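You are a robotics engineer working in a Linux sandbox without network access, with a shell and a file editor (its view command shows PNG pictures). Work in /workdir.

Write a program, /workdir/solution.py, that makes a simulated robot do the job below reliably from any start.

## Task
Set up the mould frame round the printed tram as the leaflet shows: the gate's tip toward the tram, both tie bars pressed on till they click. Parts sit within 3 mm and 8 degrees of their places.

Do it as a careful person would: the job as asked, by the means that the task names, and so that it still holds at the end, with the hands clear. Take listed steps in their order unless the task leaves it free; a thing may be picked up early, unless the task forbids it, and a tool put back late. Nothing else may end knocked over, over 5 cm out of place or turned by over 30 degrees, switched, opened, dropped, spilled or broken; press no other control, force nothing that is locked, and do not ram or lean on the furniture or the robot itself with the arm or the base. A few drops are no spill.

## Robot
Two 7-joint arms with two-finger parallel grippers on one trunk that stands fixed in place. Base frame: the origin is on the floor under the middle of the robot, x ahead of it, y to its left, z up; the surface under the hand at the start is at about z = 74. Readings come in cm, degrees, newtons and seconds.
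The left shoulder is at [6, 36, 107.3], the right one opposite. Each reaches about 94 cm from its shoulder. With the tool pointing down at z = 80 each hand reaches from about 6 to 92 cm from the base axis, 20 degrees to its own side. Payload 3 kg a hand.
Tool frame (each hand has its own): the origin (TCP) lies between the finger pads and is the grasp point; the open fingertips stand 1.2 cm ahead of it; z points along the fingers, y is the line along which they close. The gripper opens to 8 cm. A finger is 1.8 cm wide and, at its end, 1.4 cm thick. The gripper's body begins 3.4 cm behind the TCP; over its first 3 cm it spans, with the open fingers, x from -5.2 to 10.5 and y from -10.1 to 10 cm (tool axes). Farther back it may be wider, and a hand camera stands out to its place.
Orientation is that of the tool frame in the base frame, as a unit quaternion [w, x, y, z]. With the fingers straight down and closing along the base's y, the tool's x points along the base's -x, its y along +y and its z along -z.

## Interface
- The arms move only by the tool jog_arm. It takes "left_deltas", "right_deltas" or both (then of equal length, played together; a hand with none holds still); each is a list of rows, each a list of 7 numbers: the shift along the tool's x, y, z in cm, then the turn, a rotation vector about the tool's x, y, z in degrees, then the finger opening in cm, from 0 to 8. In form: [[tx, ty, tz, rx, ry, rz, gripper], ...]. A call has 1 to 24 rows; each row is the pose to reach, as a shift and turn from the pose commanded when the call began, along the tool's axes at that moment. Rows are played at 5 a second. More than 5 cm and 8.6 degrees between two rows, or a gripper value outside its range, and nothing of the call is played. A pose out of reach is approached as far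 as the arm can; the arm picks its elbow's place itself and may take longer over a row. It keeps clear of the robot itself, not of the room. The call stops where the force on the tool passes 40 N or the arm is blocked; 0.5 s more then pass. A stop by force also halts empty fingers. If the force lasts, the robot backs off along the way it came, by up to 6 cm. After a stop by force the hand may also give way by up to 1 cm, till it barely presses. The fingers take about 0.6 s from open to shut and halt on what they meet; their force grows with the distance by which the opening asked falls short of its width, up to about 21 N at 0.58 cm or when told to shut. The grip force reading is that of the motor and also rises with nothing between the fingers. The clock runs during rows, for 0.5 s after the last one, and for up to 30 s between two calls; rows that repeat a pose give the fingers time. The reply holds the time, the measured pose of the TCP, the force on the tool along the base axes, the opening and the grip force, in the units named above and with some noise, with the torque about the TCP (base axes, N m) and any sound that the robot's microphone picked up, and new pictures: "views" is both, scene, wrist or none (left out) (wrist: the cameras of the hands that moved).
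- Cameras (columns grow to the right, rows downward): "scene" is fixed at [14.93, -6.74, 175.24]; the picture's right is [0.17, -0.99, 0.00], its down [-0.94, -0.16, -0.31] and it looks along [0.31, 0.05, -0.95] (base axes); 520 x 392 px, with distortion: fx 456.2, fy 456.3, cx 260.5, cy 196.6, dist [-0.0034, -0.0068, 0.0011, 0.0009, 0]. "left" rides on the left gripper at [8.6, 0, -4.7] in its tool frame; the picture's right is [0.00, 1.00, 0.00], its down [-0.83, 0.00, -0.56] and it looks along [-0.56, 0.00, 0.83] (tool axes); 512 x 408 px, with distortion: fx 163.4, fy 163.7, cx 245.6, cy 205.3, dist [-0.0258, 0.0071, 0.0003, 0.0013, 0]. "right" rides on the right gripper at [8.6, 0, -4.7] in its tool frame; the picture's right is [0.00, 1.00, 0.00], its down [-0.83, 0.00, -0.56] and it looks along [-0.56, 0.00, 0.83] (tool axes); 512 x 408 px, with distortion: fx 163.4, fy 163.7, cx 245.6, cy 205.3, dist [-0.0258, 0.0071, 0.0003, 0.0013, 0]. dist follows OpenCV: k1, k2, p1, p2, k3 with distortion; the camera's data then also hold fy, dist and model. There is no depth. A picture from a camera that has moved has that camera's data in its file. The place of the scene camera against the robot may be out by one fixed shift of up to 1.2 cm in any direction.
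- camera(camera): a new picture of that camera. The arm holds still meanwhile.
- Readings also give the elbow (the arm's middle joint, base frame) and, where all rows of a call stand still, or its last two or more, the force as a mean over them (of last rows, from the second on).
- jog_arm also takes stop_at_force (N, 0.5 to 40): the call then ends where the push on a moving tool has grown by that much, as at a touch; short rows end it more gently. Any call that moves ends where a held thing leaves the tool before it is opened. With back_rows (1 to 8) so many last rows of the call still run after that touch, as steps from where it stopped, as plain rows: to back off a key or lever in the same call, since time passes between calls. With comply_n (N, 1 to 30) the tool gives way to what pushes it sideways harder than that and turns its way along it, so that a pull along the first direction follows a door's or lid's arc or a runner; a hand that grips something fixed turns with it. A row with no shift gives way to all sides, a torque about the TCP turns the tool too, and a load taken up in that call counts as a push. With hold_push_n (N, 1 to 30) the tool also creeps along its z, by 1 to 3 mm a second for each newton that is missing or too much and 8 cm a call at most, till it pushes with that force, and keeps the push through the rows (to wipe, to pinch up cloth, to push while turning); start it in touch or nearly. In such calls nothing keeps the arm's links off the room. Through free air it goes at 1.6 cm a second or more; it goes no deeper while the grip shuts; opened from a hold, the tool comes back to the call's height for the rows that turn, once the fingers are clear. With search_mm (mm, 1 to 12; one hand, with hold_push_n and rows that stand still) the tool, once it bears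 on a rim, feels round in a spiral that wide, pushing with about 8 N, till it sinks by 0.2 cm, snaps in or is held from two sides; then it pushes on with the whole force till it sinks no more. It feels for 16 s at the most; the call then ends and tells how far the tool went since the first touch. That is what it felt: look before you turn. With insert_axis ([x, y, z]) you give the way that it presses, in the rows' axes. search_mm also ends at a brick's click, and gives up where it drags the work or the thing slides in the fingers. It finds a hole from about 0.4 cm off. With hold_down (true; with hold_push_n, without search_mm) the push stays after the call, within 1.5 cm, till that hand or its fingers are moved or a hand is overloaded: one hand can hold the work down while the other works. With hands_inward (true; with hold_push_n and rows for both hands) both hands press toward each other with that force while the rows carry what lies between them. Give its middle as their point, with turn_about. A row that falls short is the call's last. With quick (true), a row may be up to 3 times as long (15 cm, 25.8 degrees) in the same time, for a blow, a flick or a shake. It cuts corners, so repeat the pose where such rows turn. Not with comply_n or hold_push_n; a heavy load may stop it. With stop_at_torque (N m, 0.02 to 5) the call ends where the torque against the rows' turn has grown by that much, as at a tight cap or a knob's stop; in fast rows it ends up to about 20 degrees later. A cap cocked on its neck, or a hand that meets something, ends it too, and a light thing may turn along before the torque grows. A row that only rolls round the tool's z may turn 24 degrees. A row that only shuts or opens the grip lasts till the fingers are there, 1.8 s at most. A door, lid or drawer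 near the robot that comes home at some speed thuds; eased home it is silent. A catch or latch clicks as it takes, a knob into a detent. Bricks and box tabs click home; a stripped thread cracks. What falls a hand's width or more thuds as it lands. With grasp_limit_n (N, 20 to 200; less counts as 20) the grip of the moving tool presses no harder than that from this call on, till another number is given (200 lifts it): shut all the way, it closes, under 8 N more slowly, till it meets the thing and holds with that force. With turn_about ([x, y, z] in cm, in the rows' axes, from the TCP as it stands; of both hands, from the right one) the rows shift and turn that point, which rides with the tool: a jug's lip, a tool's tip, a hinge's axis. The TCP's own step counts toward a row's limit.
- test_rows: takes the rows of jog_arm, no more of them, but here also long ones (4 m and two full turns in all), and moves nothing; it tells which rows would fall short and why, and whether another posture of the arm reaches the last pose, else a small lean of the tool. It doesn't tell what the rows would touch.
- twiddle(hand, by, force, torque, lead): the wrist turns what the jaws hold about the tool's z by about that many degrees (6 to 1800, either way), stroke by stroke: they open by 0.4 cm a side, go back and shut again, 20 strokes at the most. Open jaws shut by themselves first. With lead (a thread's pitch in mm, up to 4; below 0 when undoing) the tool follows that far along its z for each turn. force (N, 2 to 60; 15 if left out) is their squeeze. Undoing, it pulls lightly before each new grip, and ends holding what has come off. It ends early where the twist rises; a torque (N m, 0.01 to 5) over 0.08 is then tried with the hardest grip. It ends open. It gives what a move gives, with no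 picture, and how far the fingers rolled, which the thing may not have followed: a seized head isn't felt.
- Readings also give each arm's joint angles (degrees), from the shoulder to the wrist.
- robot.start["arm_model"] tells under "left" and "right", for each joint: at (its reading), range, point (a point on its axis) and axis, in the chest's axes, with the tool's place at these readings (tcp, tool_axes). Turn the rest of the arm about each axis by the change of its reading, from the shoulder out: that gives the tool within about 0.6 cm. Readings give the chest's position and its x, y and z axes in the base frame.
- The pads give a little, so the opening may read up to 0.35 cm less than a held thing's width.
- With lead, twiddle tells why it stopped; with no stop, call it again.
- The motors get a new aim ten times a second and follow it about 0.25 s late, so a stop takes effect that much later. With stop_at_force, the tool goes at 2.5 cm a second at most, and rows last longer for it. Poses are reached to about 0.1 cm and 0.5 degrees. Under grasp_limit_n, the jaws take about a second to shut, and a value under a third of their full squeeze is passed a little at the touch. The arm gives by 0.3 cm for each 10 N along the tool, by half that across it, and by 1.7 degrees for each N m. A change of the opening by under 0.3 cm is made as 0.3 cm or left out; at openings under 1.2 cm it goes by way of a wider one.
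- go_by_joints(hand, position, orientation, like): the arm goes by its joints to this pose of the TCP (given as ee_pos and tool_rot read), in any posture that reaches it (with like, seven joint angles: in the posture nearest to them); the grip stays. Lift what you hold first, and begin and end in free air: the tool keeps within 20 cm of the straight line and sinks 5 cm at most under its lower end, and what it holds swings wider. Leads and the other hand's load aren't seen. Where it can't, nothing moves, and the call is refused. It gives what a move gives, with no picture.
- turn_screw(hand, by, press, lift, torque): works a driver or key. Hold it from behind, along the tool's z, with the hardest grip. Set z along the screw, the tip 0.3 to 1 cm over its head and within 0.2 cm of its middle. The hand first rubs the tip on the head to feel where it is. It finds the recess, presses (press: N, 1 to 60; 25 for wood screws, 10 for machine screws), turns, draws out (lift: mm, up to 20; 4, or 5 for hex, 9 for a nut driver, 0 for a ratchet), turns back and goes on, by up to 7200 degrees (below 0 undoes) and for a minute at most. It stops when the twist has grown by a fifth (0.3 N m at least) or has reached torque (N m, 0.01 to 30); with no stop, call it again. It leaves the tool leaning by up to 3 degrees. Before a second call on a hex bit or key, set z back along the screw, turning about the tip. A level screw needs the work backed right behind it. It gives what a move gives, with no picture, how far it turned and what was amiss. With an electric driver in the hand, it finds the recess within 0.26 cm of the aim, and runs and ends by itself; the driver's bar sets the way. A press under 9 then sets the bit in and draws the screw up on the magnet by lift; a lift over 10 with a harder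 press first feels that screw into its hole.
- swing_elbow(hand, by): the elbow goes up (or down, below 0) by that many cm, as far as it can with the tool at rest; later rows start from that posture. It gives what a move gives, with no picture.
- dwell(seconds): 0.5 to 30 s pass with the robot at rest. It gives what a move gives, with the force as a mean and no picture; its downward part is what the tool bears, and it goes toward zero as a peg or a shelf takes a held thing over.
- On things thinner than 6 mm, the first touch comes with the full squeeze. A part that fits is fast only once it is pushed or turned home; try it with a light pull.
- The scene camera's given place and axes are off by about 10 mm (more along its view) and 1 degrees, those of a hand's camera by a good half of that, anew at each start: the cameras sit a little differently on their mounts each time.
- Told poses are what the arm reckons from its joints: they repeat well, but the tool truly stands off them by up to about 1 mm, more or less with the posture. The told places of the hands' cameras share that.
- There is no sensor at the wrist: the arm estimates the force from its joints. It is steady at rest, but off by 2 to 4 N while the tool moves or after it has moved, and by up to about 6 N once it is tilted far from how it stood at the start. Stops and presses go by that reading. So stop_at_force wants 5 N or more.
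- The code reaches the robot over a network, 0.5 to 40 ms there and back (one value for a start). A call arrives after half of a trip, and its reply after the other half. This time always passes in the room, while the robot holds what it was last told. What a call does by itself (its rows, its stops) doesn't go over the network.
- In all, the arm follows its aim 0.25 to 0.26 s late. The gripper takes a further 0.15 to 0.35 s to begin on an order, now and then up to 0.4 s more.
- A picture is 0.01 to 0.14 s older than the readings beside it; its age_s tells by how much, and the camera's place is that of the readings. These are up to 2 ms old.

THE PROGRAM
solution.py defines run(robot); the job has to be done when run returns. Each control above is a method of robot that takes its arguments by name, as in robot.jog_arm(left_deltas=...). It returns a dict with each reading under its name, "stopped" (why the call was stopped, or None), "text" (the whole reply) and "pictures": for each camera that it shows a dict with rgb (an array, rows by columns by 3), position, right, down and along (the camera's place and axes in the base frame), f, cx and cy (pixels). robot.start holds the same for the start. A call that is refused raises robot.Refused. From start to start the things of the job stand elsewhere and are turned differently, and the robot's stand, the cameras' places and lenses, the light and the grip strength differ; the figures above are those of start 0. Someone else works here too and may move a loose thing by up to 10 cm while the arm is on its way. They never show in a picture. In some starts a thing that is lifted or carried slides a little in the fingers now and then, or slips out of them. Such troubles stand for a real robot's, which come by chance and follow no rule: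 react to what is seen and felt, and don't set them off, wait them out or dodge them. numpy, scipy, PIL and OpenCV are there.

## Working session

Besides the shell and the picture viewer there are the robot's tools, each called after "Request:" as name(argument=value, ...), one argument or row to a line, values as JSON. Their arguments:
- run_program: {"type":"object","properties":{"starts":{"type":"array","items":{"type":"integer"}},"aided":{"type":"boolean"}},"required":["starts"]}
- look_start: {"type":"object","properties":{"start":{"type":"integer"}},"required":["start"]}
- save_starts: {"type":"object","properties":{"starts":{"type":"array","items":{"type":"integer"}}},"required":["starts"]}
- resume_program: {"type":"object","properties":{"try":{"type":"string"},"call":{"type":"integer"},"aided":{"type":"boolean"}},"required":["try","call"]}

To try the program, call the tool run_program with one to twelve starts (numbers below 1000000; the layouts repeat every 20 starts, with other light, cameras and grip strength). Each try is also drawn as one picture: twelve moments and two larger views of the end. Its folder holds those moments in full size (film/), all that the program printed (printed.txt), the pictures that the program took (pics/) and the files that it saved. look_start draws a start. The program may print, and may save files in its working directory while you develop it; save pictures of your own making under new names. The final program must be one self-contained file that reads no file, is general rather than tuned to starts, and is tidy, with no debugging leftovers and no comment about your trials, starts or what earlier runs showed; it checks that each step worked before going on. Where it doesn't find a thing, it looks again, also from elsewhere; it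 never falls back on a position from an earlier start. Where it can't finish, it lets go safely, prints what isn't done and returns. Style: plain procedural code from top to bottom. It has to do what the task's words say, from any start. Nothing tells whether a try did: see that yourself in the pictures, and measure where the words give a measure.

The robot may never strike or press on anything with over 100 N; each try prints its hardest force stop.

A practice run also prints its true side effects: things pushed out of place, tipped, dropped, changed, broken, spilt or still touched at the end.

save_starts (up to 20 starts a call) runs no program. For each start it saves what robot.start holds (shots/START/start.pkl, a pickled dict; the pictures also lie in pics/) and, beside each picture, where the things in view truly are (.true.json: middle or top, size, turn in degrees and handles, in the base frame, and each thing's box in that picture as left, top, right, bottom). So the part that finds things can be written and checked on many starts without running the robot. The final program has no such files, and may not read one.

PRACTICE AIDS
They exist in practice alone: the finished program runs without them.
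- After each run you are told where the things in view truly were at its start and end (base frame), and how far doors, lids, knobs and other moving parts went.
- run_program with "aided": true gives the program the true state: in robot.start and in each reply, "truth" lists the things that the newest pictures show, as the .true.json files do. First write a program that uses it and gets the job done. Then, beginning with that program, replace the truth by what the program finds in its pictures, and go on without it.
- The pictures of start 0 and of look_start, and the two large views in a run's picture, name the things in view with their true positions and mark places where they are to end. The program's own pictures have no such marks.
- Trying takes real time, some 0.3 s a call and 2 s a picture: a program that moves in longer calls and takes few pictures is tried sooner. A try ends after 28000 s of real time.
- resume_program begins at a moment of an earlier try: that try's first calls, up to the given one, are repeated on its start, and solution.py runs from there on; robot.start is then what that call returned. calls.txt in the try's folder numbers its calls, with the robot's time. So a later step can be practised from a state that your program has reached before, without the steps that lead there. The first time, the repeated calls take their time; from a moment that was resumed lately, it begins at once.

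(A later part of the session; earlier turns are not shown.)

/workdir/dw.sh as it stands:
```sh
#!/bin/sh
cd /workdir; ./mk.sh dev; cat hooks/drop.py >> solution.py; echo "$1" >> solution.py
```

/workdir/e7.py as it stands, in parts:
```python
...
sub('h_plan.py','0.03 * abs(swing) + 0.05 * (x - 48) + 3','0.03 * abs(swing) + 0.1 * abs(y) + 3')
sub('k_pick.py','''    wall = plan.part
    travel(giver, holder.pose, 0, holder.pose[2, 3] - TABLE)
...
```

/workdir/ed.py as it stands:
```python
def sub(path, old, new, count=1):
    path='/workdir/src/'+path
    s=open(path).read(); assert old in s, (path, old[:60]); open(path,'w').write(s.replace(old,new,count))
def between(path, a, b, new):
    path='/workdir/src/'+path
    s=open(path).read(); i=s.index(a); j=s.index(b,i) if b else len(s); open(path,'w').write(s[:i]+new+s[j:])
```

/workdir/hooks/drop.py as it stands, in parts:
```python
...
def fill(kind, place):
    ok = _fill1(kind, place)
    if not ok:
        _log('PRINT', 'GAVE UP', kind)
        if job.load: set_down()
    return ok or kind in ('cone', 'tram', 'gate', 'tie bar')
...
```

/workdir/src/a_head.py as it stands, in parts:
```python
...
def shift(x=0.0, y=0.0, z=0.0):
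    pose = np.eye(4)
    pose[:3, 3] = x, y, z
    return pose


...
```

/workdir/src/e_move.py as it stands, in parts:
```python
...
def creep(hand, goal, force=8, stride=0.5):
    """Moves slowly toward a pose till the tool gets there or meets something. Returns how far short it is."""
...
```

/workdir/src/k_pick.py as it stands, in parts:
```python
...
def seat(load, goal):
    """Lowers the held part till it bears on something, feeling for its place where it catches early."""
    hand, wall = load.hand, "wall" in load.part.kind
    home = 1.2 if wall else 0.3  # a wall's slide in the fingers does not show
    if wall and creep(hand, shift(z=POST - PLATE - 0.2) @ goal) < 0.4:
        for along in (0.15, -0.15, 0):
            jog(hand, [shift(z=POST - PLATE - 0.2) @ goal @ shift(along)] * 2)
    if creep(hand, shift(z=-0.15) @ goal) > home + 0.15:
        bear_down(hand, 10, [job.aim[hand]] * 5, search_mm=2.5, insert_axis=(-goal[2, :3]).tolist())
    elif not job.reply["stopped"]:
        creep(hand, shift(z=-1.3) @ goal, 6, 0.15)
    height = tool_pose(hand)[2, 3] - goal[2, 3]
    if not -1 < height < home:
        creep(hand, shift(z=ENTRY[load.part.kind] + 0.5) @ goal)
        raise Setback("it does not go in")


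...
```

Request:
run_program(
  starts=[200,201,202,205,206,207,209,212,213,216,217,218],
  aided=true,
)

```text
start 200: the program ran to its end; ended at 653 s after 426 calls; force stops 0; side effects: none; picture: runs/037_start200/film.png
truly, at the start (base frame, cm): parting bed middle [66.2, -24.2, 75.1], turned -96.0 degrees; printed tram middle [60.8, 2.5, 75.1], turned 73.0 degrees; pouring gate middle [67.8, -6.8, 74.9], turned 36.0 degrees; locating cone middle [58.8, -12.8, 74.8], turned -63.0 degrees; locating cone middle [40.1, -16.6, 74.8], turned 0.0 degrees; locating cone middle [48.1, -21.7, 74.8], turned -35.0 degrees; long mould wall middle [47.7, 20.3, 77.3], turned -62.0 degrees; long mould wall middle [43.6, 18.2, 77.3], turned -62.0 degrees; short mould wall middle [39.5, 16.0, 77.3], turned -62.0 degrees; short mould wall middle [35.5, 13.9, 77.3], turned -62.0 degrees; tie bar middle [66.0, 24.0, 74.6], turned -35.0 degrees; tie bar middle [41.5, -10.3, 74.6], turned -24.0 degrees; green plug middle [55.2, 40.7, 74.7], turned -90.0 degrees; filter housing middle [61.8, -41.5, 76.0], turned -95.0 degrees; slotted block middle [41.6, 17.1, 74.9], turned -62.0 degrees; dust filter middle [51.8, -35.5, 75.0], turned 90.0 degrees
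truly, at the end (base frame, cm): parting bed middle [52.8, 0.0, 76.3], turned -90.0 degrees; printed tram middle [52.8, 0.6, 77.4], turned 90.0 degrees; pouring gate middle [52.7, -4.1, 77.2], turned -89.0 degrees; locating cone middle [54.7, -2.8, 77.6], turned -142.0 degrees; locating cone middle [51.0, 4.7, 77.6], turned 18.0 degrees; locating cone middle [54.6, 4.7, 77.6], turned -48.0 degrees; long mould wall middle [55.9, 0.0, 77.7], turned -90.0 degrees; long mould wall middle [49.7, 0.1, 77.7], turned -90.0 degrees; short mould wall middle [52.8, 7.3, 77.7], turned 0.0 degrees; short mould wall middle [52.8, -7.2, 77.7], turned 180.0 degrees; tie bar middle [52.8, 7.3, 81.1], turned 90.0 degrees; tie bar middle [52.8, -7.2, 81.1], turned -90.0 degrees; yellow lead middle [43.6, 59.0, 74.3]; filter chassis middle [51.8, -57.0, 75.0], turned -90.0 degrees; green lead middle [43.6, 44.0, 74.3]; filter fan middle [44.8, -42.0, 75.0], turned -78.0 degrees
gate: it lies otherwise than it seemed to
The mould frame is set up.

start 201: the program ran to its end; ended at 607 s after 389 calls; force stops 0; side effects: none; picture: runs/037_start201/film.png
truly, at the start (base frame, cm): parting bed middle [39.7, 8.8, 75.1], turned 15.0 degrees; printed tram middle [58.5, -16.5, 75.1], turned -91.0 degrees; pouring gate middle [39.1, -14.6, 74.9], turned -40.0 degrees; locating cone middle [69.2, -2.9, 74.8], turned -120.0 degrees; locating cone middle [54.3, -18.5, 74.8], turned -7.0 degrees; locating cone middle [42.0, -3.9, 74.8], turned 21.0 degrees; long mould wall middle [61.4, 26.8, 77.3], turned -123.0 degrees; long mould wall middle [57.6, 29.3, 77.3], turned -123.0 degrees; short mould wall middle [53.7, 31.8, 77.3], turned -123.0 degrees; short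 mould wall middle [49.8, 34.3, 77.3], turned -123.0 degrees; tie bar middle [40.2, 20.6, 74.6], turned 126.0 degrees; tie bar middle [58.9, -7.0, 74.6], turned 166.0 degrees; green lead middle [43.6, 54.0, 74.3]; slotted block middle [55.6, 30.6, 74.9], turned -123.0 degrees; green plug middle [55.2, 50.7, 74.7], turned -90.0 degrees; green plug middle [55.2, 57.3, 74.7], turned -90.0 degrees
truly, at the end (base frame, cm): parting bed middle [52.8, 10.0, 76.3], turned -90.0 degrees; printed tram middle [52.8, 10.5, 77.4], turned -90.0 degrees; pouring gate middle [52.7, 5.9, 77.2], turned -90.0 degrees; locating cone middle [54.6, 14.7, 77.6], turned -76.0 degrees; locating cone middle [51.0, 14.7, 77.6], turned 51.0 degrees; locating cone middle [54.6, 7.2, 77.6], turned -106.0 degrees; long mould wall middle [55.9, 10.0, 77.7], turned -90.0 degrees; long mould wall middle [49.7, 10.0, 77.7], turned -90.0 degrees; short mould wall middle [52.8, 17.2, 77.7], turned 0.0 degrees; short mould wall middle [52.8, 2.8, 77.7], turned 180.0 degrees; tie bar middle [52.8, 17.2, 81.1], turned -90.0 degrees; tie bar middle [52.8, 2.8, 81.1], turned 90.0 degrees; green lead middle [43.6, 54.0, 74.3]; yellow lead middle [43.6, 69.0, 74.3]; green plug middle [55.2, 57.3, 74.7], turned -90.0 degrees; filter chassis middle [51.8, -47.0, 75.0], turned -90.0 degrees
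cone: it lies otherwise than it seemed to
The mould frame is set up.

start 202: the program ran to its end; ended at 617 s after 412 calls; force stops 0; side effects: none; picture: runs/037_start202/film.png
truly, at the start (base frame, cm): parting bed middle [76.3, -19.9, 75.1], turned -87.0 degrees; printed tram middle [65.3, -21.3, 75.1], turned 10.0 degrees; pouring gate middle [44.5, -23.1, 74.9], turned 34.0 degrees; locating cone middle [48.8, -3.3, 74.8], turned -118.0 degrees; locating cone middle [52.6, 4.1, 74.8], turned -6.0 degrees; locating cone middle [72.7, 3.8, 74.8], turned -101.0 degrees; long mould wall middle [62.5, 17.2, 77.3], turned -100.0 degrees; long mould wall middle [58.0, 18.0, 77.3], turned -100.0 degrees; short mould wall middle [53.4, 18.8, 77.3], turned -100.0 degrees; short mould wall middle [48.9, 19.5, 77.3], turned -100.0 degrees; tie bar middle [86.9, 16.2, 74.6], turned -119.0 degrees; tie bar middle [71.2, 9.7, 74.6], turned 59.0 degrees; green plug middle [65.2, 35.7, 74.7], turned -90.0 degrees; slotted block middle [55.7, 18.4, 74.9], turned -100.0 degrees; green lead middle [53.6, 39.0, 74.3]; green plug middle [65.2, 42.3, 74.7], turned -90.0 degrees
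truly, at the end (base frame, cm): parting bed middle [62.8, -5.0, 76.3], turned -90.0 degrees; printed tram middle [62.8, -4.4, 77.4], turned 90.0 degrees; pouring gate middle [62.8, -9.0, 77.2], turned -90.0 degrees; locating cone middle [64.6, -0.3, 77.6], turned 5.0 degrees; locating cone middle [64.7, -7.8, 77.6], turned -55.0 degrees; long mould wall middle [59.7, -5.0, 77.7], turned -90.0 degrees; long mould wall middle [65.9, -5.0, 77.7], turned -90.0 degrees; short mould wall middle [62.8, -12.2, 77.7], turned -180.0 degrees; short mould wall middle [62.8, 2.2, 77.7], turned 0.0 degrees; tie bar middle [62.8, 2.2, 81.1], turned -90.0 degrees; tie bar middle [62.8, -12.2, 81.1], turned -90.0 degrees; yellow lead middle [53.6, 54.0, 74.3]; red lead middle [53.5, 69.0, 74.3]; filter fan middle [54.8, -47.0, 75.0], turned -78.0 degrees
The mould frame is set up.

start 205: the program ran to its end; ended at 697 s after 455 calls; force stops 0; side effects: none; picture: runs/037_start205/film.png
truly, at the start (base frame, cm): parting bed middle [55.2, -15.8, 75.1], turned -76.0 degrees; printed tram middle [35.3, -28.1, 75.1], turned 42.0 degrees; pouring gate middle [38.7, 5.8, 74.9], turned 137.0 degrees; locating cone middle [35.5, -22.5, 74.8], turned -78.0 degrees; locating cone middle [34.1, -17.9, 74.8], turned -119.0 degrees; locating cone middle [41.0, -7.6, 74.8], turned 15.0 degrees; long mould wall middle [54.1, 26.0, 77.3], turned -101.0 degrees; long mould wall middle [49.5, 26.8, 77.3], turned -101.0 degrees; short mould wall middle [45.0, 27.7, 77.3], turned -101.0 degrees; short mould wall middle [40.5, 28.6, 77.3], turned -101.0 degrees; tie bar middle [39.2, 14.1, 74.6], turned 29.0 degrees; tie bar middle [62.5, 33.8, 74.6], turned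 -109.0 degrees; slotted block middle [47.3, 27.3, 74.9], turned -101.0 degrees; green plug middle [55.2, 45.7, 74.7], turned -90.0 degrees; dust filter middle [51.8, -30.5, 75.0], turned 90.0 degrees; green lead middle [43.6, 49.0, 74.3]
truly, at the end (base frame, cm): parting bed middle [52.8, 5.0, 76.3], turned -90.0 degrees; printed tram middle [52.8, 5.6, 77.4], turned 90.0 degrees; pouring gate middle [52.7, 0.9, 77.2], turned -89.0 degrees; locating cone middle [54.6, 9.7, 77.6], turned -110.0 degrees; locating cone middle [51.1, 9.7, 77.6], turned -98.0 degrees; locating cone middle [54.6, 2.2, 77.6], turned 13.0 degrees; long mould wall middle [49.7, 5.0, 77.7], turned -90.0 degrees; long mould wall middle [55.9, 5.0, 77.7], turned -90.0 degrees; short mould wall middle [52.8, -2.2, 77.7], turned -180.0 degrees; short mould wall middle [52.8, 12.2, 77.7], turned 0.0 degrees; tie bar middle [52.8, -2.2, 81.1], turned 90.0 degrees; tie bar middle [52.8, 12.3, 81.1], turned -90.0 degrees; filter chassis middle [51.8, -52.0, 75.0], turned -90.0 degrees; filter fan middle [44.8, -37.0, 75.0], turned -78.0 degrees
bed: it slipped out of the fingers
tram: it slipped out of the fingers
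The mould frame is set up.

start 206: the program ran to its end; ended at 812 s after 517 calls; force stops 0; side effects: none; picture: runs/037_start206/film.png
truly, at the start (base frame, cm): parting bed middle [58.2, -23.6, 75.1], turned 175.0 degrees; printed tram middle [39.5, -12.7, 75.1], turned -22.0 degrees; pouring gate middle [39.0, 6.2, 74.9], turned 101.0 degrees; locating cone middle [45.4, -18.3, 74.8], turned 117.0 degrees; locating cone middle [33.2, -3.6, 74.8], turned -6.0 degrees; locating cone middle [55.7, 8.2, 74.8], turned 122.0 degrees; long mould wall middle [55.6, 18.0, 77.3], turned -121.0 degrees; long mould wall middle [51.6, 20.3, 77.3], turned -121.0 degrees; short mould wall middle [47.7, 22.7, 77.3], turned -121.0 degrees; short mould wall middle [43.7, 25.0, 77.3], turned -121.0 degrees; tie bar middle [59.5, -4.2, 74.6], turned -2.0 degrees; tie bar middle [63.9, 10.1, 74.6], turned -171.0 degrees; slotted block middle [49.6, 21.5, 74.9], turned -121.0 degrees; filter housing middle [56.8, -41.5, 76.0], turned -95.0 degrees; dust filter middle [46.8, -35.5, 75.0], turned 90.0 degrees; green plug middle [50.2, 40.7, 74.7], turned -90.0 degrees
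truly, at the end (base frame, cm): parting bed middle [47.8, 0.0, 76.3], turned -90.0 degrees; printed tram middle [47.8, 0.6, 77.4], turned -90.0 degrees; pouring gate middle [47.8, -4.1, 77.2], turned -89.0 degrees; locating cone middle [46.0, 4.7, 77.6], turned 133.0 degrees; locating cone middle [49.6, 4.7, 77.6], turned -62.0 degrees; locating cone middle [49.7, -2.8, 77.6], turned 37.0 degrees; long mould wall middle [50.9, 0.0, 77.7], turned -90.0 degrees; long mould wall middle [44.7, 0.0, 77.7], turned -90.0 degrees; short mould wall middle [47.8, 7.3, 77.7], turned 0.0 degrees; short mould wall middle [47.8, -7.2, 77.7], turned 0.0 degrees; tie bar middle [47.8, -7.2, 81.1], turned -90.0 degrees; tie bar middle [47.8, 7.2, 81.1], turned -90.0 degrees; yellow lead middle [38.6, 59.0, 74.3]; filter chassis middle [46.8, -57.0, 75.0], turned -90.0 degrees; red lead middle [38.5, 74.0, 74.3]; green lead middle [38.6, 44.0, 74.3]
gate: it slipped out of the fingers
tie bar: it slipped out of the fingers
The mould frame is set up.

start 207: the program ran to its end; ended at 698 s after 463 calls; force stops 0; side effects: none; picture: runs/037_start207/film.png
truly, at the start (base frame, cm): parting bed middle [60.2, -18.4, 75.1], turned 55.0 degrees; printed tram middle [39.9, -11.7, 75.1], turned 98.0 degrees; pouring gate middle [34.6, -36.0, 74.9], turned -53.0 degrees; locating cone middle [39.5, 9.3, 74.8], turned 107.0 degrees; locating cone middle [35.8, -0.3, 74.8], turned 83.0 degrees; locating cone middle [47.5, -24.8, 74.8], turned 146.0 degrees; long mould wall middle [58.1, 22.6, 77.3], turned -69.0 degrees; long mould wall middle [53.8, 20.9, 77.3], turned -69.0 degrees; short mould wall middle [49.5, 19.2, 77.3], turned -69.0 degrees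; short mould wall middle [45.2, 17.6, 77.3], turned -69.0 degrees; tie bar middle [58.6, 3.8, 74.6], turned 172.0 degrees; tie bar middle [29.6, 8.3, 74.6], turned -167.0 degrees; green plug middle [50.2, 35.7, 74.7], turned -90.0 degrees; dust filter middle [46.8, -40.5, 75.0], turned 90.0 degrees; slotted block middle [51.7, 20.1, 74.9], turned -69.0 degrees; green lead middle [38.6, 39.0, 74.3]
truly, at the end (base frame, cm): parting bed middle [47.8, -5.0, 76.3], turned -90.0 degrees; printed tram middle [47.8, -4.4, 77.4], turned -90.0 degrees; pouring gate middle [47.7, -9.0, 77.2], turned -90.0 degrees; locating cone middle [49.6, -7.8, 77.6], turned 103.0 degrees; locating cone middle [49.6, -0.3, 77.6], turned 111.0 degrees; locating cone middle [46.0, -0.3, 77.6], turned 173.0 degrees; long mould wall middle [44.7, -5.0, 77.7], turned -90.0 degrees; long mould wall middle [50.9, -5.0, 77.7], turned -90.0 degrees; short mould wall middle [47.8, 2.2, 77.7], turned -180.0 degrees; short mould wall middle [47.8, -12.2, 77.7], turned 180.0 degrees; tie bar middle [47.8, 2.2, 81.1], turned -90.0 degrees; tie bar middle [47.8, -12.2, 81.1], turned 90.0 degrees; yellow lead middle [38.6, 54.0, 74.3]; filter fan middle [39.8, -47.0, 75.0], turned -78.0 degrees; filter chassis middle [46.8, -62.0, 75.0], turned -90.0 degrees; yellow plug middle [50.2, 57.3, 74.7], turned -90.0 degrees
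gate: the hand met something on its way down
The mould frame is set up.

start 209: the program ran to its end; ended at 659 s after 439 calls; force stops 0; side effects: none; picture: runs/037_start209/film.png
truly, at the start (base frame, cm): parting bed middle [61.8, -7.7, 75.1], turned 81.0 degrees; printed tram middle [51.6, -22.3, 75.1], turned 9.0 degrees; pouring gate middle [66.6, 13.9, 74.9], turned 173.0 degrees; locating cone middle [35.1, 0.5, 74.8], turned 87.0 degrees; locating cone middle [45.6, -1.9, 74.8], turned 104.0 degrees; locating cone middle [38.6, -12.2, 74.8], turned -52.0 degrees; long mould wall middle [55.9, 25.6, 77.3], turned -91.0 degrees; long mould wall middle [51.3, 25.7, 77.3], turned -91.0 degrees; short mould wall middle [46.7, 25.8, 77.3], turned -91.0 degrees; short mould wall middle [42.1, 25.9, 77.3], turned -91.0 degrees; tie bar middle [45.2, 13.1, 74.6], turned 171.0 degrees; tie bar middle [44.8, 35.5, 74.6], turned -170.0 degrees; slotted block middle [49.0, 25.7, 74.9], turned -91.0 degrees; green plug middle [55.2, 45.7, 74.7], turned -90.0 degrees; green plug middle [55.2, 52.3, 74.7], turned -90.0 degrees; mould leaflet middle [84.4, 0.3, 87.3], turned -92.0 degrees
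truly, at the end (base frame, cm): parting bed middle [52.8, 5.0, 76.3], turned -90.0 degrees; printed tram middle [52.8, 5.6, 77.4], turned 90.0 degrees; pouring gate middle [52.8, 0.9, 77.2], turned -90.0 degrees; locating cone middle [54.6, 9.7, 77.6], turned 89.0 degrees; locating cone middle [54.7, 2.2, 77.6], turned 60.0 degrees; long mould wall middle [49.7, 5.0, 77.7], turned -90.0 degrees; long mould wall middle [56.0, 5.0, 77.7], turned -90.0 degrees; short mould wall middle [52.8, 12.3, 77.7], turned 0.0 degrees; short mould wall middle [52.8, -2.2, 77.7], turned 0.0 degrees; tie bar middle [52.8, 12.3, 81.1], turned -90.0 degrees; tie bar middle [52.8, -2.2, 81.1], turned -90.0 degrees; yellow lead middle [43.5, 64.0, 74.3]; green lead middle [43.6, 49.0, 74.3]; filter chassis middle [51.8, -52.0, 75.0], turned -90.0 degrees; red lead middle [43.5, 79.0, 74.3]; yellow plug middle [55.1, 60.7, 74.7], turned -90.0 degrees
The mould frame is set up.

start 212: the program ran to its end; ended at 651 s after 432 calls; force stops 0; side effects: none; picture: runs/037_start212/film.png
truly, at the start (base frame, cm): parting bed middle [59.8, -2.5, 75.1], turned -66.0 degrees; printed tram middle [36.4, 0.8, 75.1], turned 167.0 degrees; pouring gate middle [37.6, -19.4, 74.9], turned 22.0 degrees; locating cone middle [38.4, 11.3, 74.8], turned 81.0 degrees; locating cone middle [60.8, -20.3, 74.8], turned 159.0 degrees; locating cone middle [47.9, -23.2, 74.8], turned -125.0 degrees; long mould wall middle [47.3, 26.0, 77.3], turned -78.0 degrees; long mould wall middle [42.8, 25.0, 77.3], turned -78.0 degrees; short mould wall middle [38.3, 24.0, 77.3], turned -78.0 degrees; short mould wall middle [33.8, 23.0, 77.3], turned -78.0 degrees; tie bar middle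 [63.1, 30.8, 74.6], turned 94.0 degrees; tie bar middle [39.1, -8.2, 74.6], turned 106.0 degrees; green plug middle [50.2, 45.7, 74.7], turned -90.0 degrees; slotted block middle [40.5, 24.5, 74.9], turned -78.0 degrees; green lead middle [38.6, 49.0, 74.3]; green plug middle [50.2, 52.3, 74.7], turned -90.0 degrees
truly, at the end (base frame, cm): parting bed middle [47.8, 5.0, 76.3], turned -90.0 degrees; printed tram middle [47.7, 5.7, 77.4], turned 90.0 degrees; pouring gate middle [47.8, 1.0, 77.2], turned -90.0 degrees; locating cone middle [49.7, 2.2, 77.6], turned 118.0 degrees; locating cone middle [49.6, 9.7, 77.6], turned 140.0 degrees; locating cone middle [46.0, 9.7, 77.6], turned -95.0 degrees; long mould wall middle [44.7, 5.0, 77.7], turned -90.0 degrees; long mould wall middle [51.0, 5.0, 77.7], turned -90.0 degrees; short mould wall middle [47.8, 12.2, 77.7], turned 0.0 degrees; short mould wall middle [47.8, -2.2, 77.7], turned 0.0 degrees; tie bar middle [47.8, 12.2, 81.1], turned 90.0 degrees; tie bar middle [47.8, -2.2, 81.1], turned 90.0 degrees; yellow lead middle [38.6, 64.0, 74.3]; green lead middle [38.6, 49.0, 74.3]; filter chassis middle [46.8, -52.0, 75.0], turned -90.0 degrees; yellow plug middle [50.2, 60.7, 74.7], turned -90.0 degrees
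The mould frame is set up.

start 213: the program ran to its end; ended at 620 s after 421 calls; force stops 0; side effects: none; picture: runs/037_start213/film.png
truly, at the start (base frame, cm): parting bed middle [63.4, -26.3, 75.1], turned 24.0 degrees; printed tram middle [48.6, 0.3, 75.1], turned -170.0 degrees; pouring gate middle [40.1, -13.5, 74.9], turned 104.0 degrees; locating cone middle [66.1, -17.3, 74.8], turned -110.0 degrees; locating cone middle [48.7, -12.1, 74.8], turned -27.0 degrees; locating cone middle [54.1, -13.0, 74.8], turned 125.0 degrees; long mould wall middle [61.5, 25.8, 77.3], turned -81.0 degrees; long mould wall middle [56.9, 25.1, 77.3], turned -81.0 degrees; short mould wall middle [52.4, 24.4, 77.3], turned -81.0 degrees; short mould wall middle [47.8, 23.7, 77.3], turned -81.0 degrees; tie bar middle [68.2, 10.2, 74.6], turned -143.0 degrees; tie bar middle [39.2, 28.0, 74.6], turned -129.0 degrees; slotted block middle [54.6, 24.7, 74.9], turned -81.0 degrees; dust filter middle [56.8, -35.5, 75.0], turned 90.0 degrees; green plug middle [60.2, 40.7, 74.7], turned -90.0 degrees; green lead middle [48.6, 44.0, 74.3]
truly, at the end (base frame, cm): parting bed middle [57.8, 0.0, 76.3], turned -90.0 degrees; printed tram middle [57.8, 0.6, 77.4], turned -90.0 degrees; locating cone middle [59.6, 4.7, 77.6], turned -120.0 degrees; long mould wall middle [54.7, 0.0, 77.7], turned -90.0 degrees; long mould wall middle [61.0, 0.0, 77.7], turned -90.0 degrees; short mould wall middle [57.8, 7.3, 77.7], turned 0.0 degrees; short mould wall middle [57.8, -7.2, 77.7], turned 0.0 degrees; tie bar middle [57.8, 7.3, 81.1], turned 90.0 degrees; tie bar middle [57.8, -7.2, 81.1], turned -90.0 degrees; filter fan middle [49.8, -42.0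, 75.0], turned -78.0 degrees; filter chassis middle [56.8, -57.0, 75.0], turned -90.0 degrees
bed: the hand met something on its way down
The mould frame is set up.

start 216: the program ran to its end; ended at 544 s after 370 calls; force stops 0; side effects: none; picture: runs/037_start216/film.png
truly, at the start (base frame, cm): parting bed middle [61.2, -18.8, 75.1], turned 112.0 degrees; printed tram middle [47.6, -11.1, 75.1], turned 0.0 degrees; pouring gate middle [61.9, 0.1, 74.9], turned 159.0 degrees; locating cone middle [45.9, -22.5, 74.8], turned 124.0 degrees; locating cone middle [66.4, 8.1, 74.8], turned 60.0 degrees; locating cone middle [38.5, -17.8, 74.8], turned 74.0 degrees; long mould wall middle [48.5, 30.2, 77.3], turned -72.0 degrees; long mould wall middle [44.1, 28.8, 77.3], turned -72.0 degrees; short mould wall middle [39.7, 27.3, 77.3], turned -72.0 degrees; short mould wall middle [35.3, 25.9, 77.3], turned -72.0 degrees; tie bar middle [62.5, 24.5, 74.6], turned -148.0 degrees; tie bar middle [43.7, 0.0, 74.6], turned 129.0 degrees; slotted block middle [41.9, 28.0, 74.9], turned -72.0 degrees; dust filter middle [51.8, -30.5, 75.0], turned 90.0 degrees; filter housing middle [61.8, -36.5, 76.0], turned -95.0 degrees; filter fan middle [44.8, -37.0, 75.0], turned -78.0 degrees
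truly, at the end (base frame, cm): parting bed middle [52.8, 5.0, 76.3], turned -90.0 degrees; printed tram middle [52.8, 5.5, 77.4], turned -90.0 degrees; pouring gate middle [52.8, 0.9, 77.2], turned -90.0 degrees; locating cone middle [54.6, 9.7, 77.6], turned 146.0 degrees; locating cone middle [54.7, 2.2, 77.6], turned -17.0 degrees; locating cone middle [51.0, 9.6, 77.6], turned 87.0 degrees; long mould wall middle [49.7, 5.0, 77.7], turned -90.0 degrees; long mould wall middle [56.0, 5.0, 77.7], turned -90.0 degrees; short mould wall middle [52.8, 12.2, 77.7], turned 0.0 degrees; short mould wall middle [52.8, -2.2, 77.7], turned 0.0 degrees; tie bar middle [52.8, -2.2, 81.1], turned -90.0 degrees; tie bar middle [52.8, 12.2, 81.1], turned 90.0 degrees; yellow lead middle [43.6, 64.0, 74.3]; green lead middle [43.6, 49.0, 74.3]; filter chassis middle [51.8, -52.0, 75.0], turned -90.0 degrees; red lead middle [43.5, 79.0, 74.3]
The mould frame is set up.

start 217: the program ran to its end; ended at 638 s after 429 calls; force stops 1, the hardest at 40 N; side effects: none; picture: runs/037_start217/film.png
truly, at the start (base frame, cm): parting bed middle [63.8, -8.0, 75.1], turned 117.0 degrees; printed tram middle [40.9, -18.6, 75.1], turned 49.0 degrees; pouring gate middle [53.7, -23.5, 74.9], turned -143.0 degrees; locating cone middle [38.3, -31.5, 74.8], turned 121.0 degrees; locating cone middle [43.2, -26.5, 74.8], turned -117.0 degrees; locating cone middle [49.8, -34.2, 74.8], turned 106.0 degrees; long mould wall middle [60.4, 19.6, 77.3], turned -88.0 degrees; long mould wall middle [55.8, 19.4, 77.3], turned -88.0 degrees; short mould wall middle [51.2, 19.2, 77.3], turned -88.0 degrees; short mould wall middle [46.6, 19.0, 77.3], turned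 -88.0 degrees; tie bar middle [63.2, 4.4, 74.6], turned 72.0 degrees; tie bar middle [42.7, 2.7, 74.6], turned -126.0 degrees; slotted block middle [53.5, 19.3, 74.9], turned -88.0 degrees; green plug middle [55.2, 35.7, 74.7], turned -90.0 degrees; green lead middle [43.6, 39.0, 74.3]; mould leaflet middle [83.0, -15.1, 87.3], turned -92.0 degrees
truly, at the end (base frame, cm): parting bed middle [52.8, -5.0, 76.3], turned -90.0 degrees; printed tram middle [52.7, -4.4, 77.4], turned 90.0 degrees; pouring gate middle [52.7, -9.1, 77.2], turned -89.0 degrees; locating cone middle [54.6, -7.8, 77.6], turned 149.0 degrees; locating cone middle [54.5, -0.3, 77.6], turned -128.0 degrees; locating cone middle [51.0, -0.3, 77.6], turned 152.0 degrees; long mould wall middle [49.6, -4.9, 77.7], turned -90.0 degrees; long mould wall middle [55.9, -5.0, 77.7], turned -90.0 degrees; short mould wall middle [52.8, -12.2, 77.7], turned -180.0 degrees; short mould wall middle [52.8, 2.3, 77.7], turned 0.0 degrees; tie bar middle [52.8, -12.2, 81.1], turned -90.0 degrees; tie bar middle [52.8, 2.3, 81.1], turned -90.0 degrees; yellow lead middle [43.6, 54.0, 74.3]; red lead middle [43.5, 69.0, 74.3]; filter fan middle [44.8, -47.0, 75.0], turned -78.0 degrees; filter chassis middle [51.8, -62.0, 75.0], turned -90.0 degrees
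tram: it is not between the fingers
The mould frame is set up.

start 218: the program ran to its end; ended at 675 s after 435 calls; force stops 0; side effects: none; picture: runs/037_start218/film.png
truly, at the start (base frame, cm): parting bed middle [66.5, -14.7, 75.1], turned -93.0 degrees; printed tram middle [49.4, -21.6, 75.1], turned -141.0 degrees; pouring gate middle [58.9, -27.6, 74.9], turned 52.0 degrees; locating cone middle [43.7, 0.3, 74.8], turned 91.0 degrees; locating cone middle [51.8, 12.4, 74.8], turned 64.0 degrees; locating cone middle [49.6, 1.4, 74.8], turned -176.0 degrees; long mould wall middle [69.4, 21.0, 77.3], turned -125.0 degrees; long mould wall middle [65.6, 23.6, 77.3], turned -125.0 degrees; short mould wall middle [61.8, 26.2, 77.3], turned -125.0 degrees; short mould wall middle [58.1, 28.8, 77.3], turned -125.0 degrees; tie bar middle [43.1, 10.8, 74.6], turned -37.0 degrees; tie bar middle [65.4, 8.5, 74.6], turned -153.0 degrees; slotted block middle [63.7, 24.9, 74.9], turned -125.0 degrees; green plug middle [60.2, 40.7, 74.7], turned -90.0 degrees; green lead middle [48.6, 44.0, 74.3]; dust filter middle [56.8, -35.5, 75.0], turned 90.0 degrees
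truly, at the end (base frame, cm): parting bed middle [57.8, 0.0, 76.3], turned -90.0 degrees; printed tram middle [57.8, 0.6, 77.4], turned -90.0 degrees; pouring gate middle [57.8, -4.1, 77.2], turned -89.0 degrees; locating cone middle [59.5, 4.7, 77.6], turned 131.0 degrees; locating cone middle [59.7, -2.8, 77.6], turned -103.0 degrees; long mould wall middle [60.9, 0.0, 77.7], turned -90.0 degrees; long mould wall middle [54.7, 0.1, 77.7], turned 90.0 degrees; short mould wall middle [57.8, 7.2, 77.7], turned 0.0 degrees; short mould wall middle [57.8, -7.2, 77.7], turned -180.0 degrees; tie bar middle [57.8, -7.2, 81.1], turned 90.0 degrees; tie bar middle [57.8, 7.3, 81.1], turned -90.0 degrees; red lead middle [48.5, 74.0, 74.3]; filter fan middle [49.8, -42.0, 75.0], turned -78.0 degrees; filter chassis middle [56.8, -57.0, 75.0], turned -90.0 degrees
The mould frame is set up.
```

```bash
cd /workdir; python ev.py 037 | sed 's/TILT [a-z]* plug 90//g' | cut -c1-300; grep -h "40 N" -B3 -A3 runs/037_start217/log.txt | cut -c1-220; echo; grep -h "met something" -B3 runs/037_start207/log.txt runs/037_start213/log.txt | cut -c1-200
```

```text
037_start200 DONE cones@v102/102 [77.6, 77.6, 77.6]   #106 search cone; #179 relay gate; #185 gate: it lies otherwise than it seemed to; #200 relay gate; #251 search gate; #363 search short
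037_start201 DONE cones@v93/93 [77.6, 77.6, 77.6]  #73 search bed!; #84 cone: it lies otherwise than it seemed to; #171 search cone; #223 search gate
037_start202 DONE cones@v94/94 [77.6, 77.6, 77.6]   #154 relay tram; #401 search tie
037_start205 DONE cones@v112/112 [77.6, 77.6, 77.6]  #65 bed: it slipped out of the fingers; #193 thud; #193 tram: it slipped out of the fingers; #256 search gate; #338 search short; #395 relay tie
037_start206 DONE cones@v129/129 [77.6, 77.6, 77.6]   #176 relay gate; #189 thud; #189 gate: it slipped out of the fingers; #205 turn gate -70; #259 search gate; #377 relay tie; #427 search tie; #434 push tie; #460 relay tie; #471 thud; #471 tie bar: it slipped out of the fingers
037_start207 DONE cones@v107/107 [77.6, 77.6, 77.6]    #54 relay bed; #185 relay tram; #248 gate: the hand met something on its way down; #400 search short
037_start209 DONE cones@v103/103 [77.6, 77.6, 77.6]  #54 relay bed; #232 search gate; #374 relay tie
037_start212 DONE cones@v103/103 [77.6, 77.6, 77.6]   #54 relay bed; #201 search tram; #361 search tie; #369 relay tie
037_start213 DONE cones@v102/102 [77.6, 77.6, 77.6]  #64 bed: the hand met something on its way down; #359 relay tie
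037_start216 DONE cones@v85/85 [77.6, 77.6, 77.6]   #153 search cone; #199 search gate; #359 search tie
037_start217 DONE cones@v103/103 [77.6, 77.6, 77.6]   #54 relay bed; #153 FORCE; #186 tram: it is not between the fingers; #244 search gate; #413 slid tie
037_start218 DONE cones@v102/102 [77.6, 77.6, 77.6]  #182 relay gate; #233 search gate; #349 search short; #372 search tie; #380 push tie
#150 seen_place<line_up fit55 base v46 (52.84 -4.97 74.00|-89.9 t0.1) d [ 0.01 -0.01  0.    0.12  0.08  0.08] s0.87
#150 seen_place<line_up fit56 bed v46 (52.84 -5.00 75.22|-89.6 t0.1) d [ 0.   -0.03  0.03 -0.03 -0.06  0.27] s0.88
#152 creep<line_up jog r stop_a=8 (54.62 -0.18 79.28|-134.8 t0.1) miss [ 0.03  0.07 -0.05] F [-0.9  0.4  3.9] w1.26  
#153 creep<seat jog r stop_a=8 (54.62 -0.22 78.16|-134.7 t0.1) miss [0.03 0.03 0.08] F [-0.5  0.3  3.1] w1.26 the force on the tool passed its limit at 40 N (the readings are from after the stop); the commanded pose is n
#154 set_opening<release jog r  (54.61 -0.23 78.16|-134.7 t0.1) miss [-0.01 -0.01  0.  ] F [-0.2  0.5  2.9] w2.05  
#156 seen_place<in_place fit57 base v47 (52.81 -4.96 74.01|-89.9 t0.2) d [-0.02 -0.    0.01  0.07  0.13  0.05] s0.86
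#156 seen_place<in_place fit58 bed v47 (52.82 -4.98 75.21|-89.8 t0.1) d [-0.   -0.02  0.01  0.   -0.02  0.08] s0.89

#246 creep<lower jog r stop_a=8 (35.10 -36.82 80.72|-52.9 t0.3) miss [-0.06 -0.05  4.77] F [ 2.8 -0.8  0.5] w3.17  ['right hand out of reach, approached as far as the arm can: row 6 (row 6: joint 4 at
#247 creep<lower jog r stop_a=8 (35.10 -36.81 80.72|-52.9 t0.3) miss [-0.06 -0.04  4.77] F [ 2.8 -0.9  0.6] w3.17  ["right hand out of reach, approached as far as the arm can: row 1 (row 1: the arm wo
#248 creep<lower jog r stop_a=8 (35.10 -36.81 80.72|-52.9 t0.3) miss [-0.06 -0.04  4.77] F [ 2.9 -0.8  0.6] w3.17  ["right hand out of reach, approached as far as the arm can: row 1 (row 1: the arm wo
#248 fill<run PRINT gate: the hand met something on its way down
--
#62 come_down<grip REFIT bed 0.79 
#62 come_down<grip FIND bed (63.51 -26.35 74.03|-156.4 t0.0)0.61 
#64 creep<lower jog r stop_a=8 (64.95 -25.73 76.87|23.4 t0.2) miss [0.07 0.02 1.39] F [ 0.5 -0.7  0.3] w7.09 TOUCH 
#64 fill<run PRINT bed: the hand met something on its way down
```

```bash
cd /workdir && grep "CHOOSE gate\|UNTANGLE r" runs/037_start207/log.txt | sed -n 7,13p | cut -c1-200; grep -A18 "^#24[46] " runs/037_start207/raw.txt | grep "right_ee\|right_joint\|out of reach" | cut -c1-400; grep -h "CHOOSE gate" runs/*start{7,27,47,67,127}/log.txt 2>/dev/null | cut -c1-170; grep -l "joint 4 at" runs/03*/log.txt
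```

```text
#185 fill<run UNTANGLE r [-46. -36.   2. 149.   2.  68. -44.] 
#216 fill<run UNTANGLE r [-46. -36.   2. 149.   2.  68. -44.] 
#239 fill<run CHOOSE gate (35.20 -36.76 74.07|-52.6 t0.2) right cost 2.8 grip (0.00 0.00 1.90|-0.0 t0.0) open 3.2  
#239 fill<run UNTANGLE r [-46. -36.   2. 149.   2.  68. -44.] 
#253 look_again<fill UNTANGLE r [ 12. -26.  -0. 141.   0.  65.  11.] 
#259 fill<run CHOOSE gate (35.16 -36.77 74.04|-52.7 t0.3) left cost 3.2 grip (0.00 0.00 1.90|180.0 t0.0) open 3.2  
#262 fill<run UNTANGLE r [ -8. -42. -29. 148. -20.  71. -24.] 
right_ee_pos: [35.16, -36.76, 82.96]
right_joint angles: [43.0, -9.2, -54.8, 173.5, -31.4, 13.9, -108.4]
right_ee_pos: [35.1, -36.82, 80.72]
right_joint angles: [99.8, -2.1, -107.4, 173.5, -19.0, 6.4, -115.8]
right hand out of reach, approached as far as the arm can: row 6 (row 6: joint 4 at its end (1 is at the shoulder); short by 0.6 cm and 0.0 degrees)
#220 fill<run CHOOSE gate (35.19 -36.81 74.03|-53.0 t0.3) right cost 1.8 grip (0.00 0.00 1.90|-0.0 t0.0) open 3.2  
#249 fill<run CHOOSE gate (55.04 -24.93 73.99|-135.0 t0.1) right cost 0.4 grip (0.00 0.00 1.90|-0.0 t0.0) open 3.2  
#259 fill<run CHOOSE gate (54.71 -34.17 74.01|-143.6 t0.1) right cost 3.7 grip (0.00 0.00 1.90|30.0 t0.0) open 4.5 RELAY 
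#280 fill<run CHOOSE gate (55.02 -22.75 73.97|-160.9 t0.0) right cost 3.7 grip (0.00 0.00 1.90|30.0 t0.0) open 4.5 RELAY 
#333 fill<run CHOOSE gate (55.13 -22.95 73.96|-158.6 t0.2) right cost 1.9 grip (0.00 0.00 1.90|-0.0 t0.0) open 3.2  
#474 fill<fill CHOOSE gate (35.16 -36.75 74.08|-53.2 t0.2) right cost 2.8 grip (0.00 0.00 1.90|-0.0 t0.0) open 3.2  
#502 fill<fill CHOOSE gate (44.84 -18.20 74.96|-22.3 t90.0) right cost 0.1 grip (-0.66 0.00 1.21|0.0 t70.0) open 3.2 TURN 70 lean -20 
#533 fill<fill CHOOSE gate (40.15 -25.01 74.00|-179.4 t0.0) right cost 0.5 grip (0.00 0.00 1.90|-0.0 t0.0) open 3.2  
runs/037_start207/log.txt
```

```bash
cd /workdir && python - <<'E'
from ed import *
sub('k_pick.py','''    if creep(hand, shift(z=-0.15) @ goal) > home + 0.15:''','''    if creep(hand, shift(z=-0.15) @ goal, stride=0.3) > home + 0.15:''')
E
sed -i 's/        if job.load: set_down()/        if job.load: withdraw()/' hooks/drop.py; ./dw.sh "_DROP={'long wall':2,'short wall':2}; _ROWS=(1,11)"
```

```text
2055 solution.py
```

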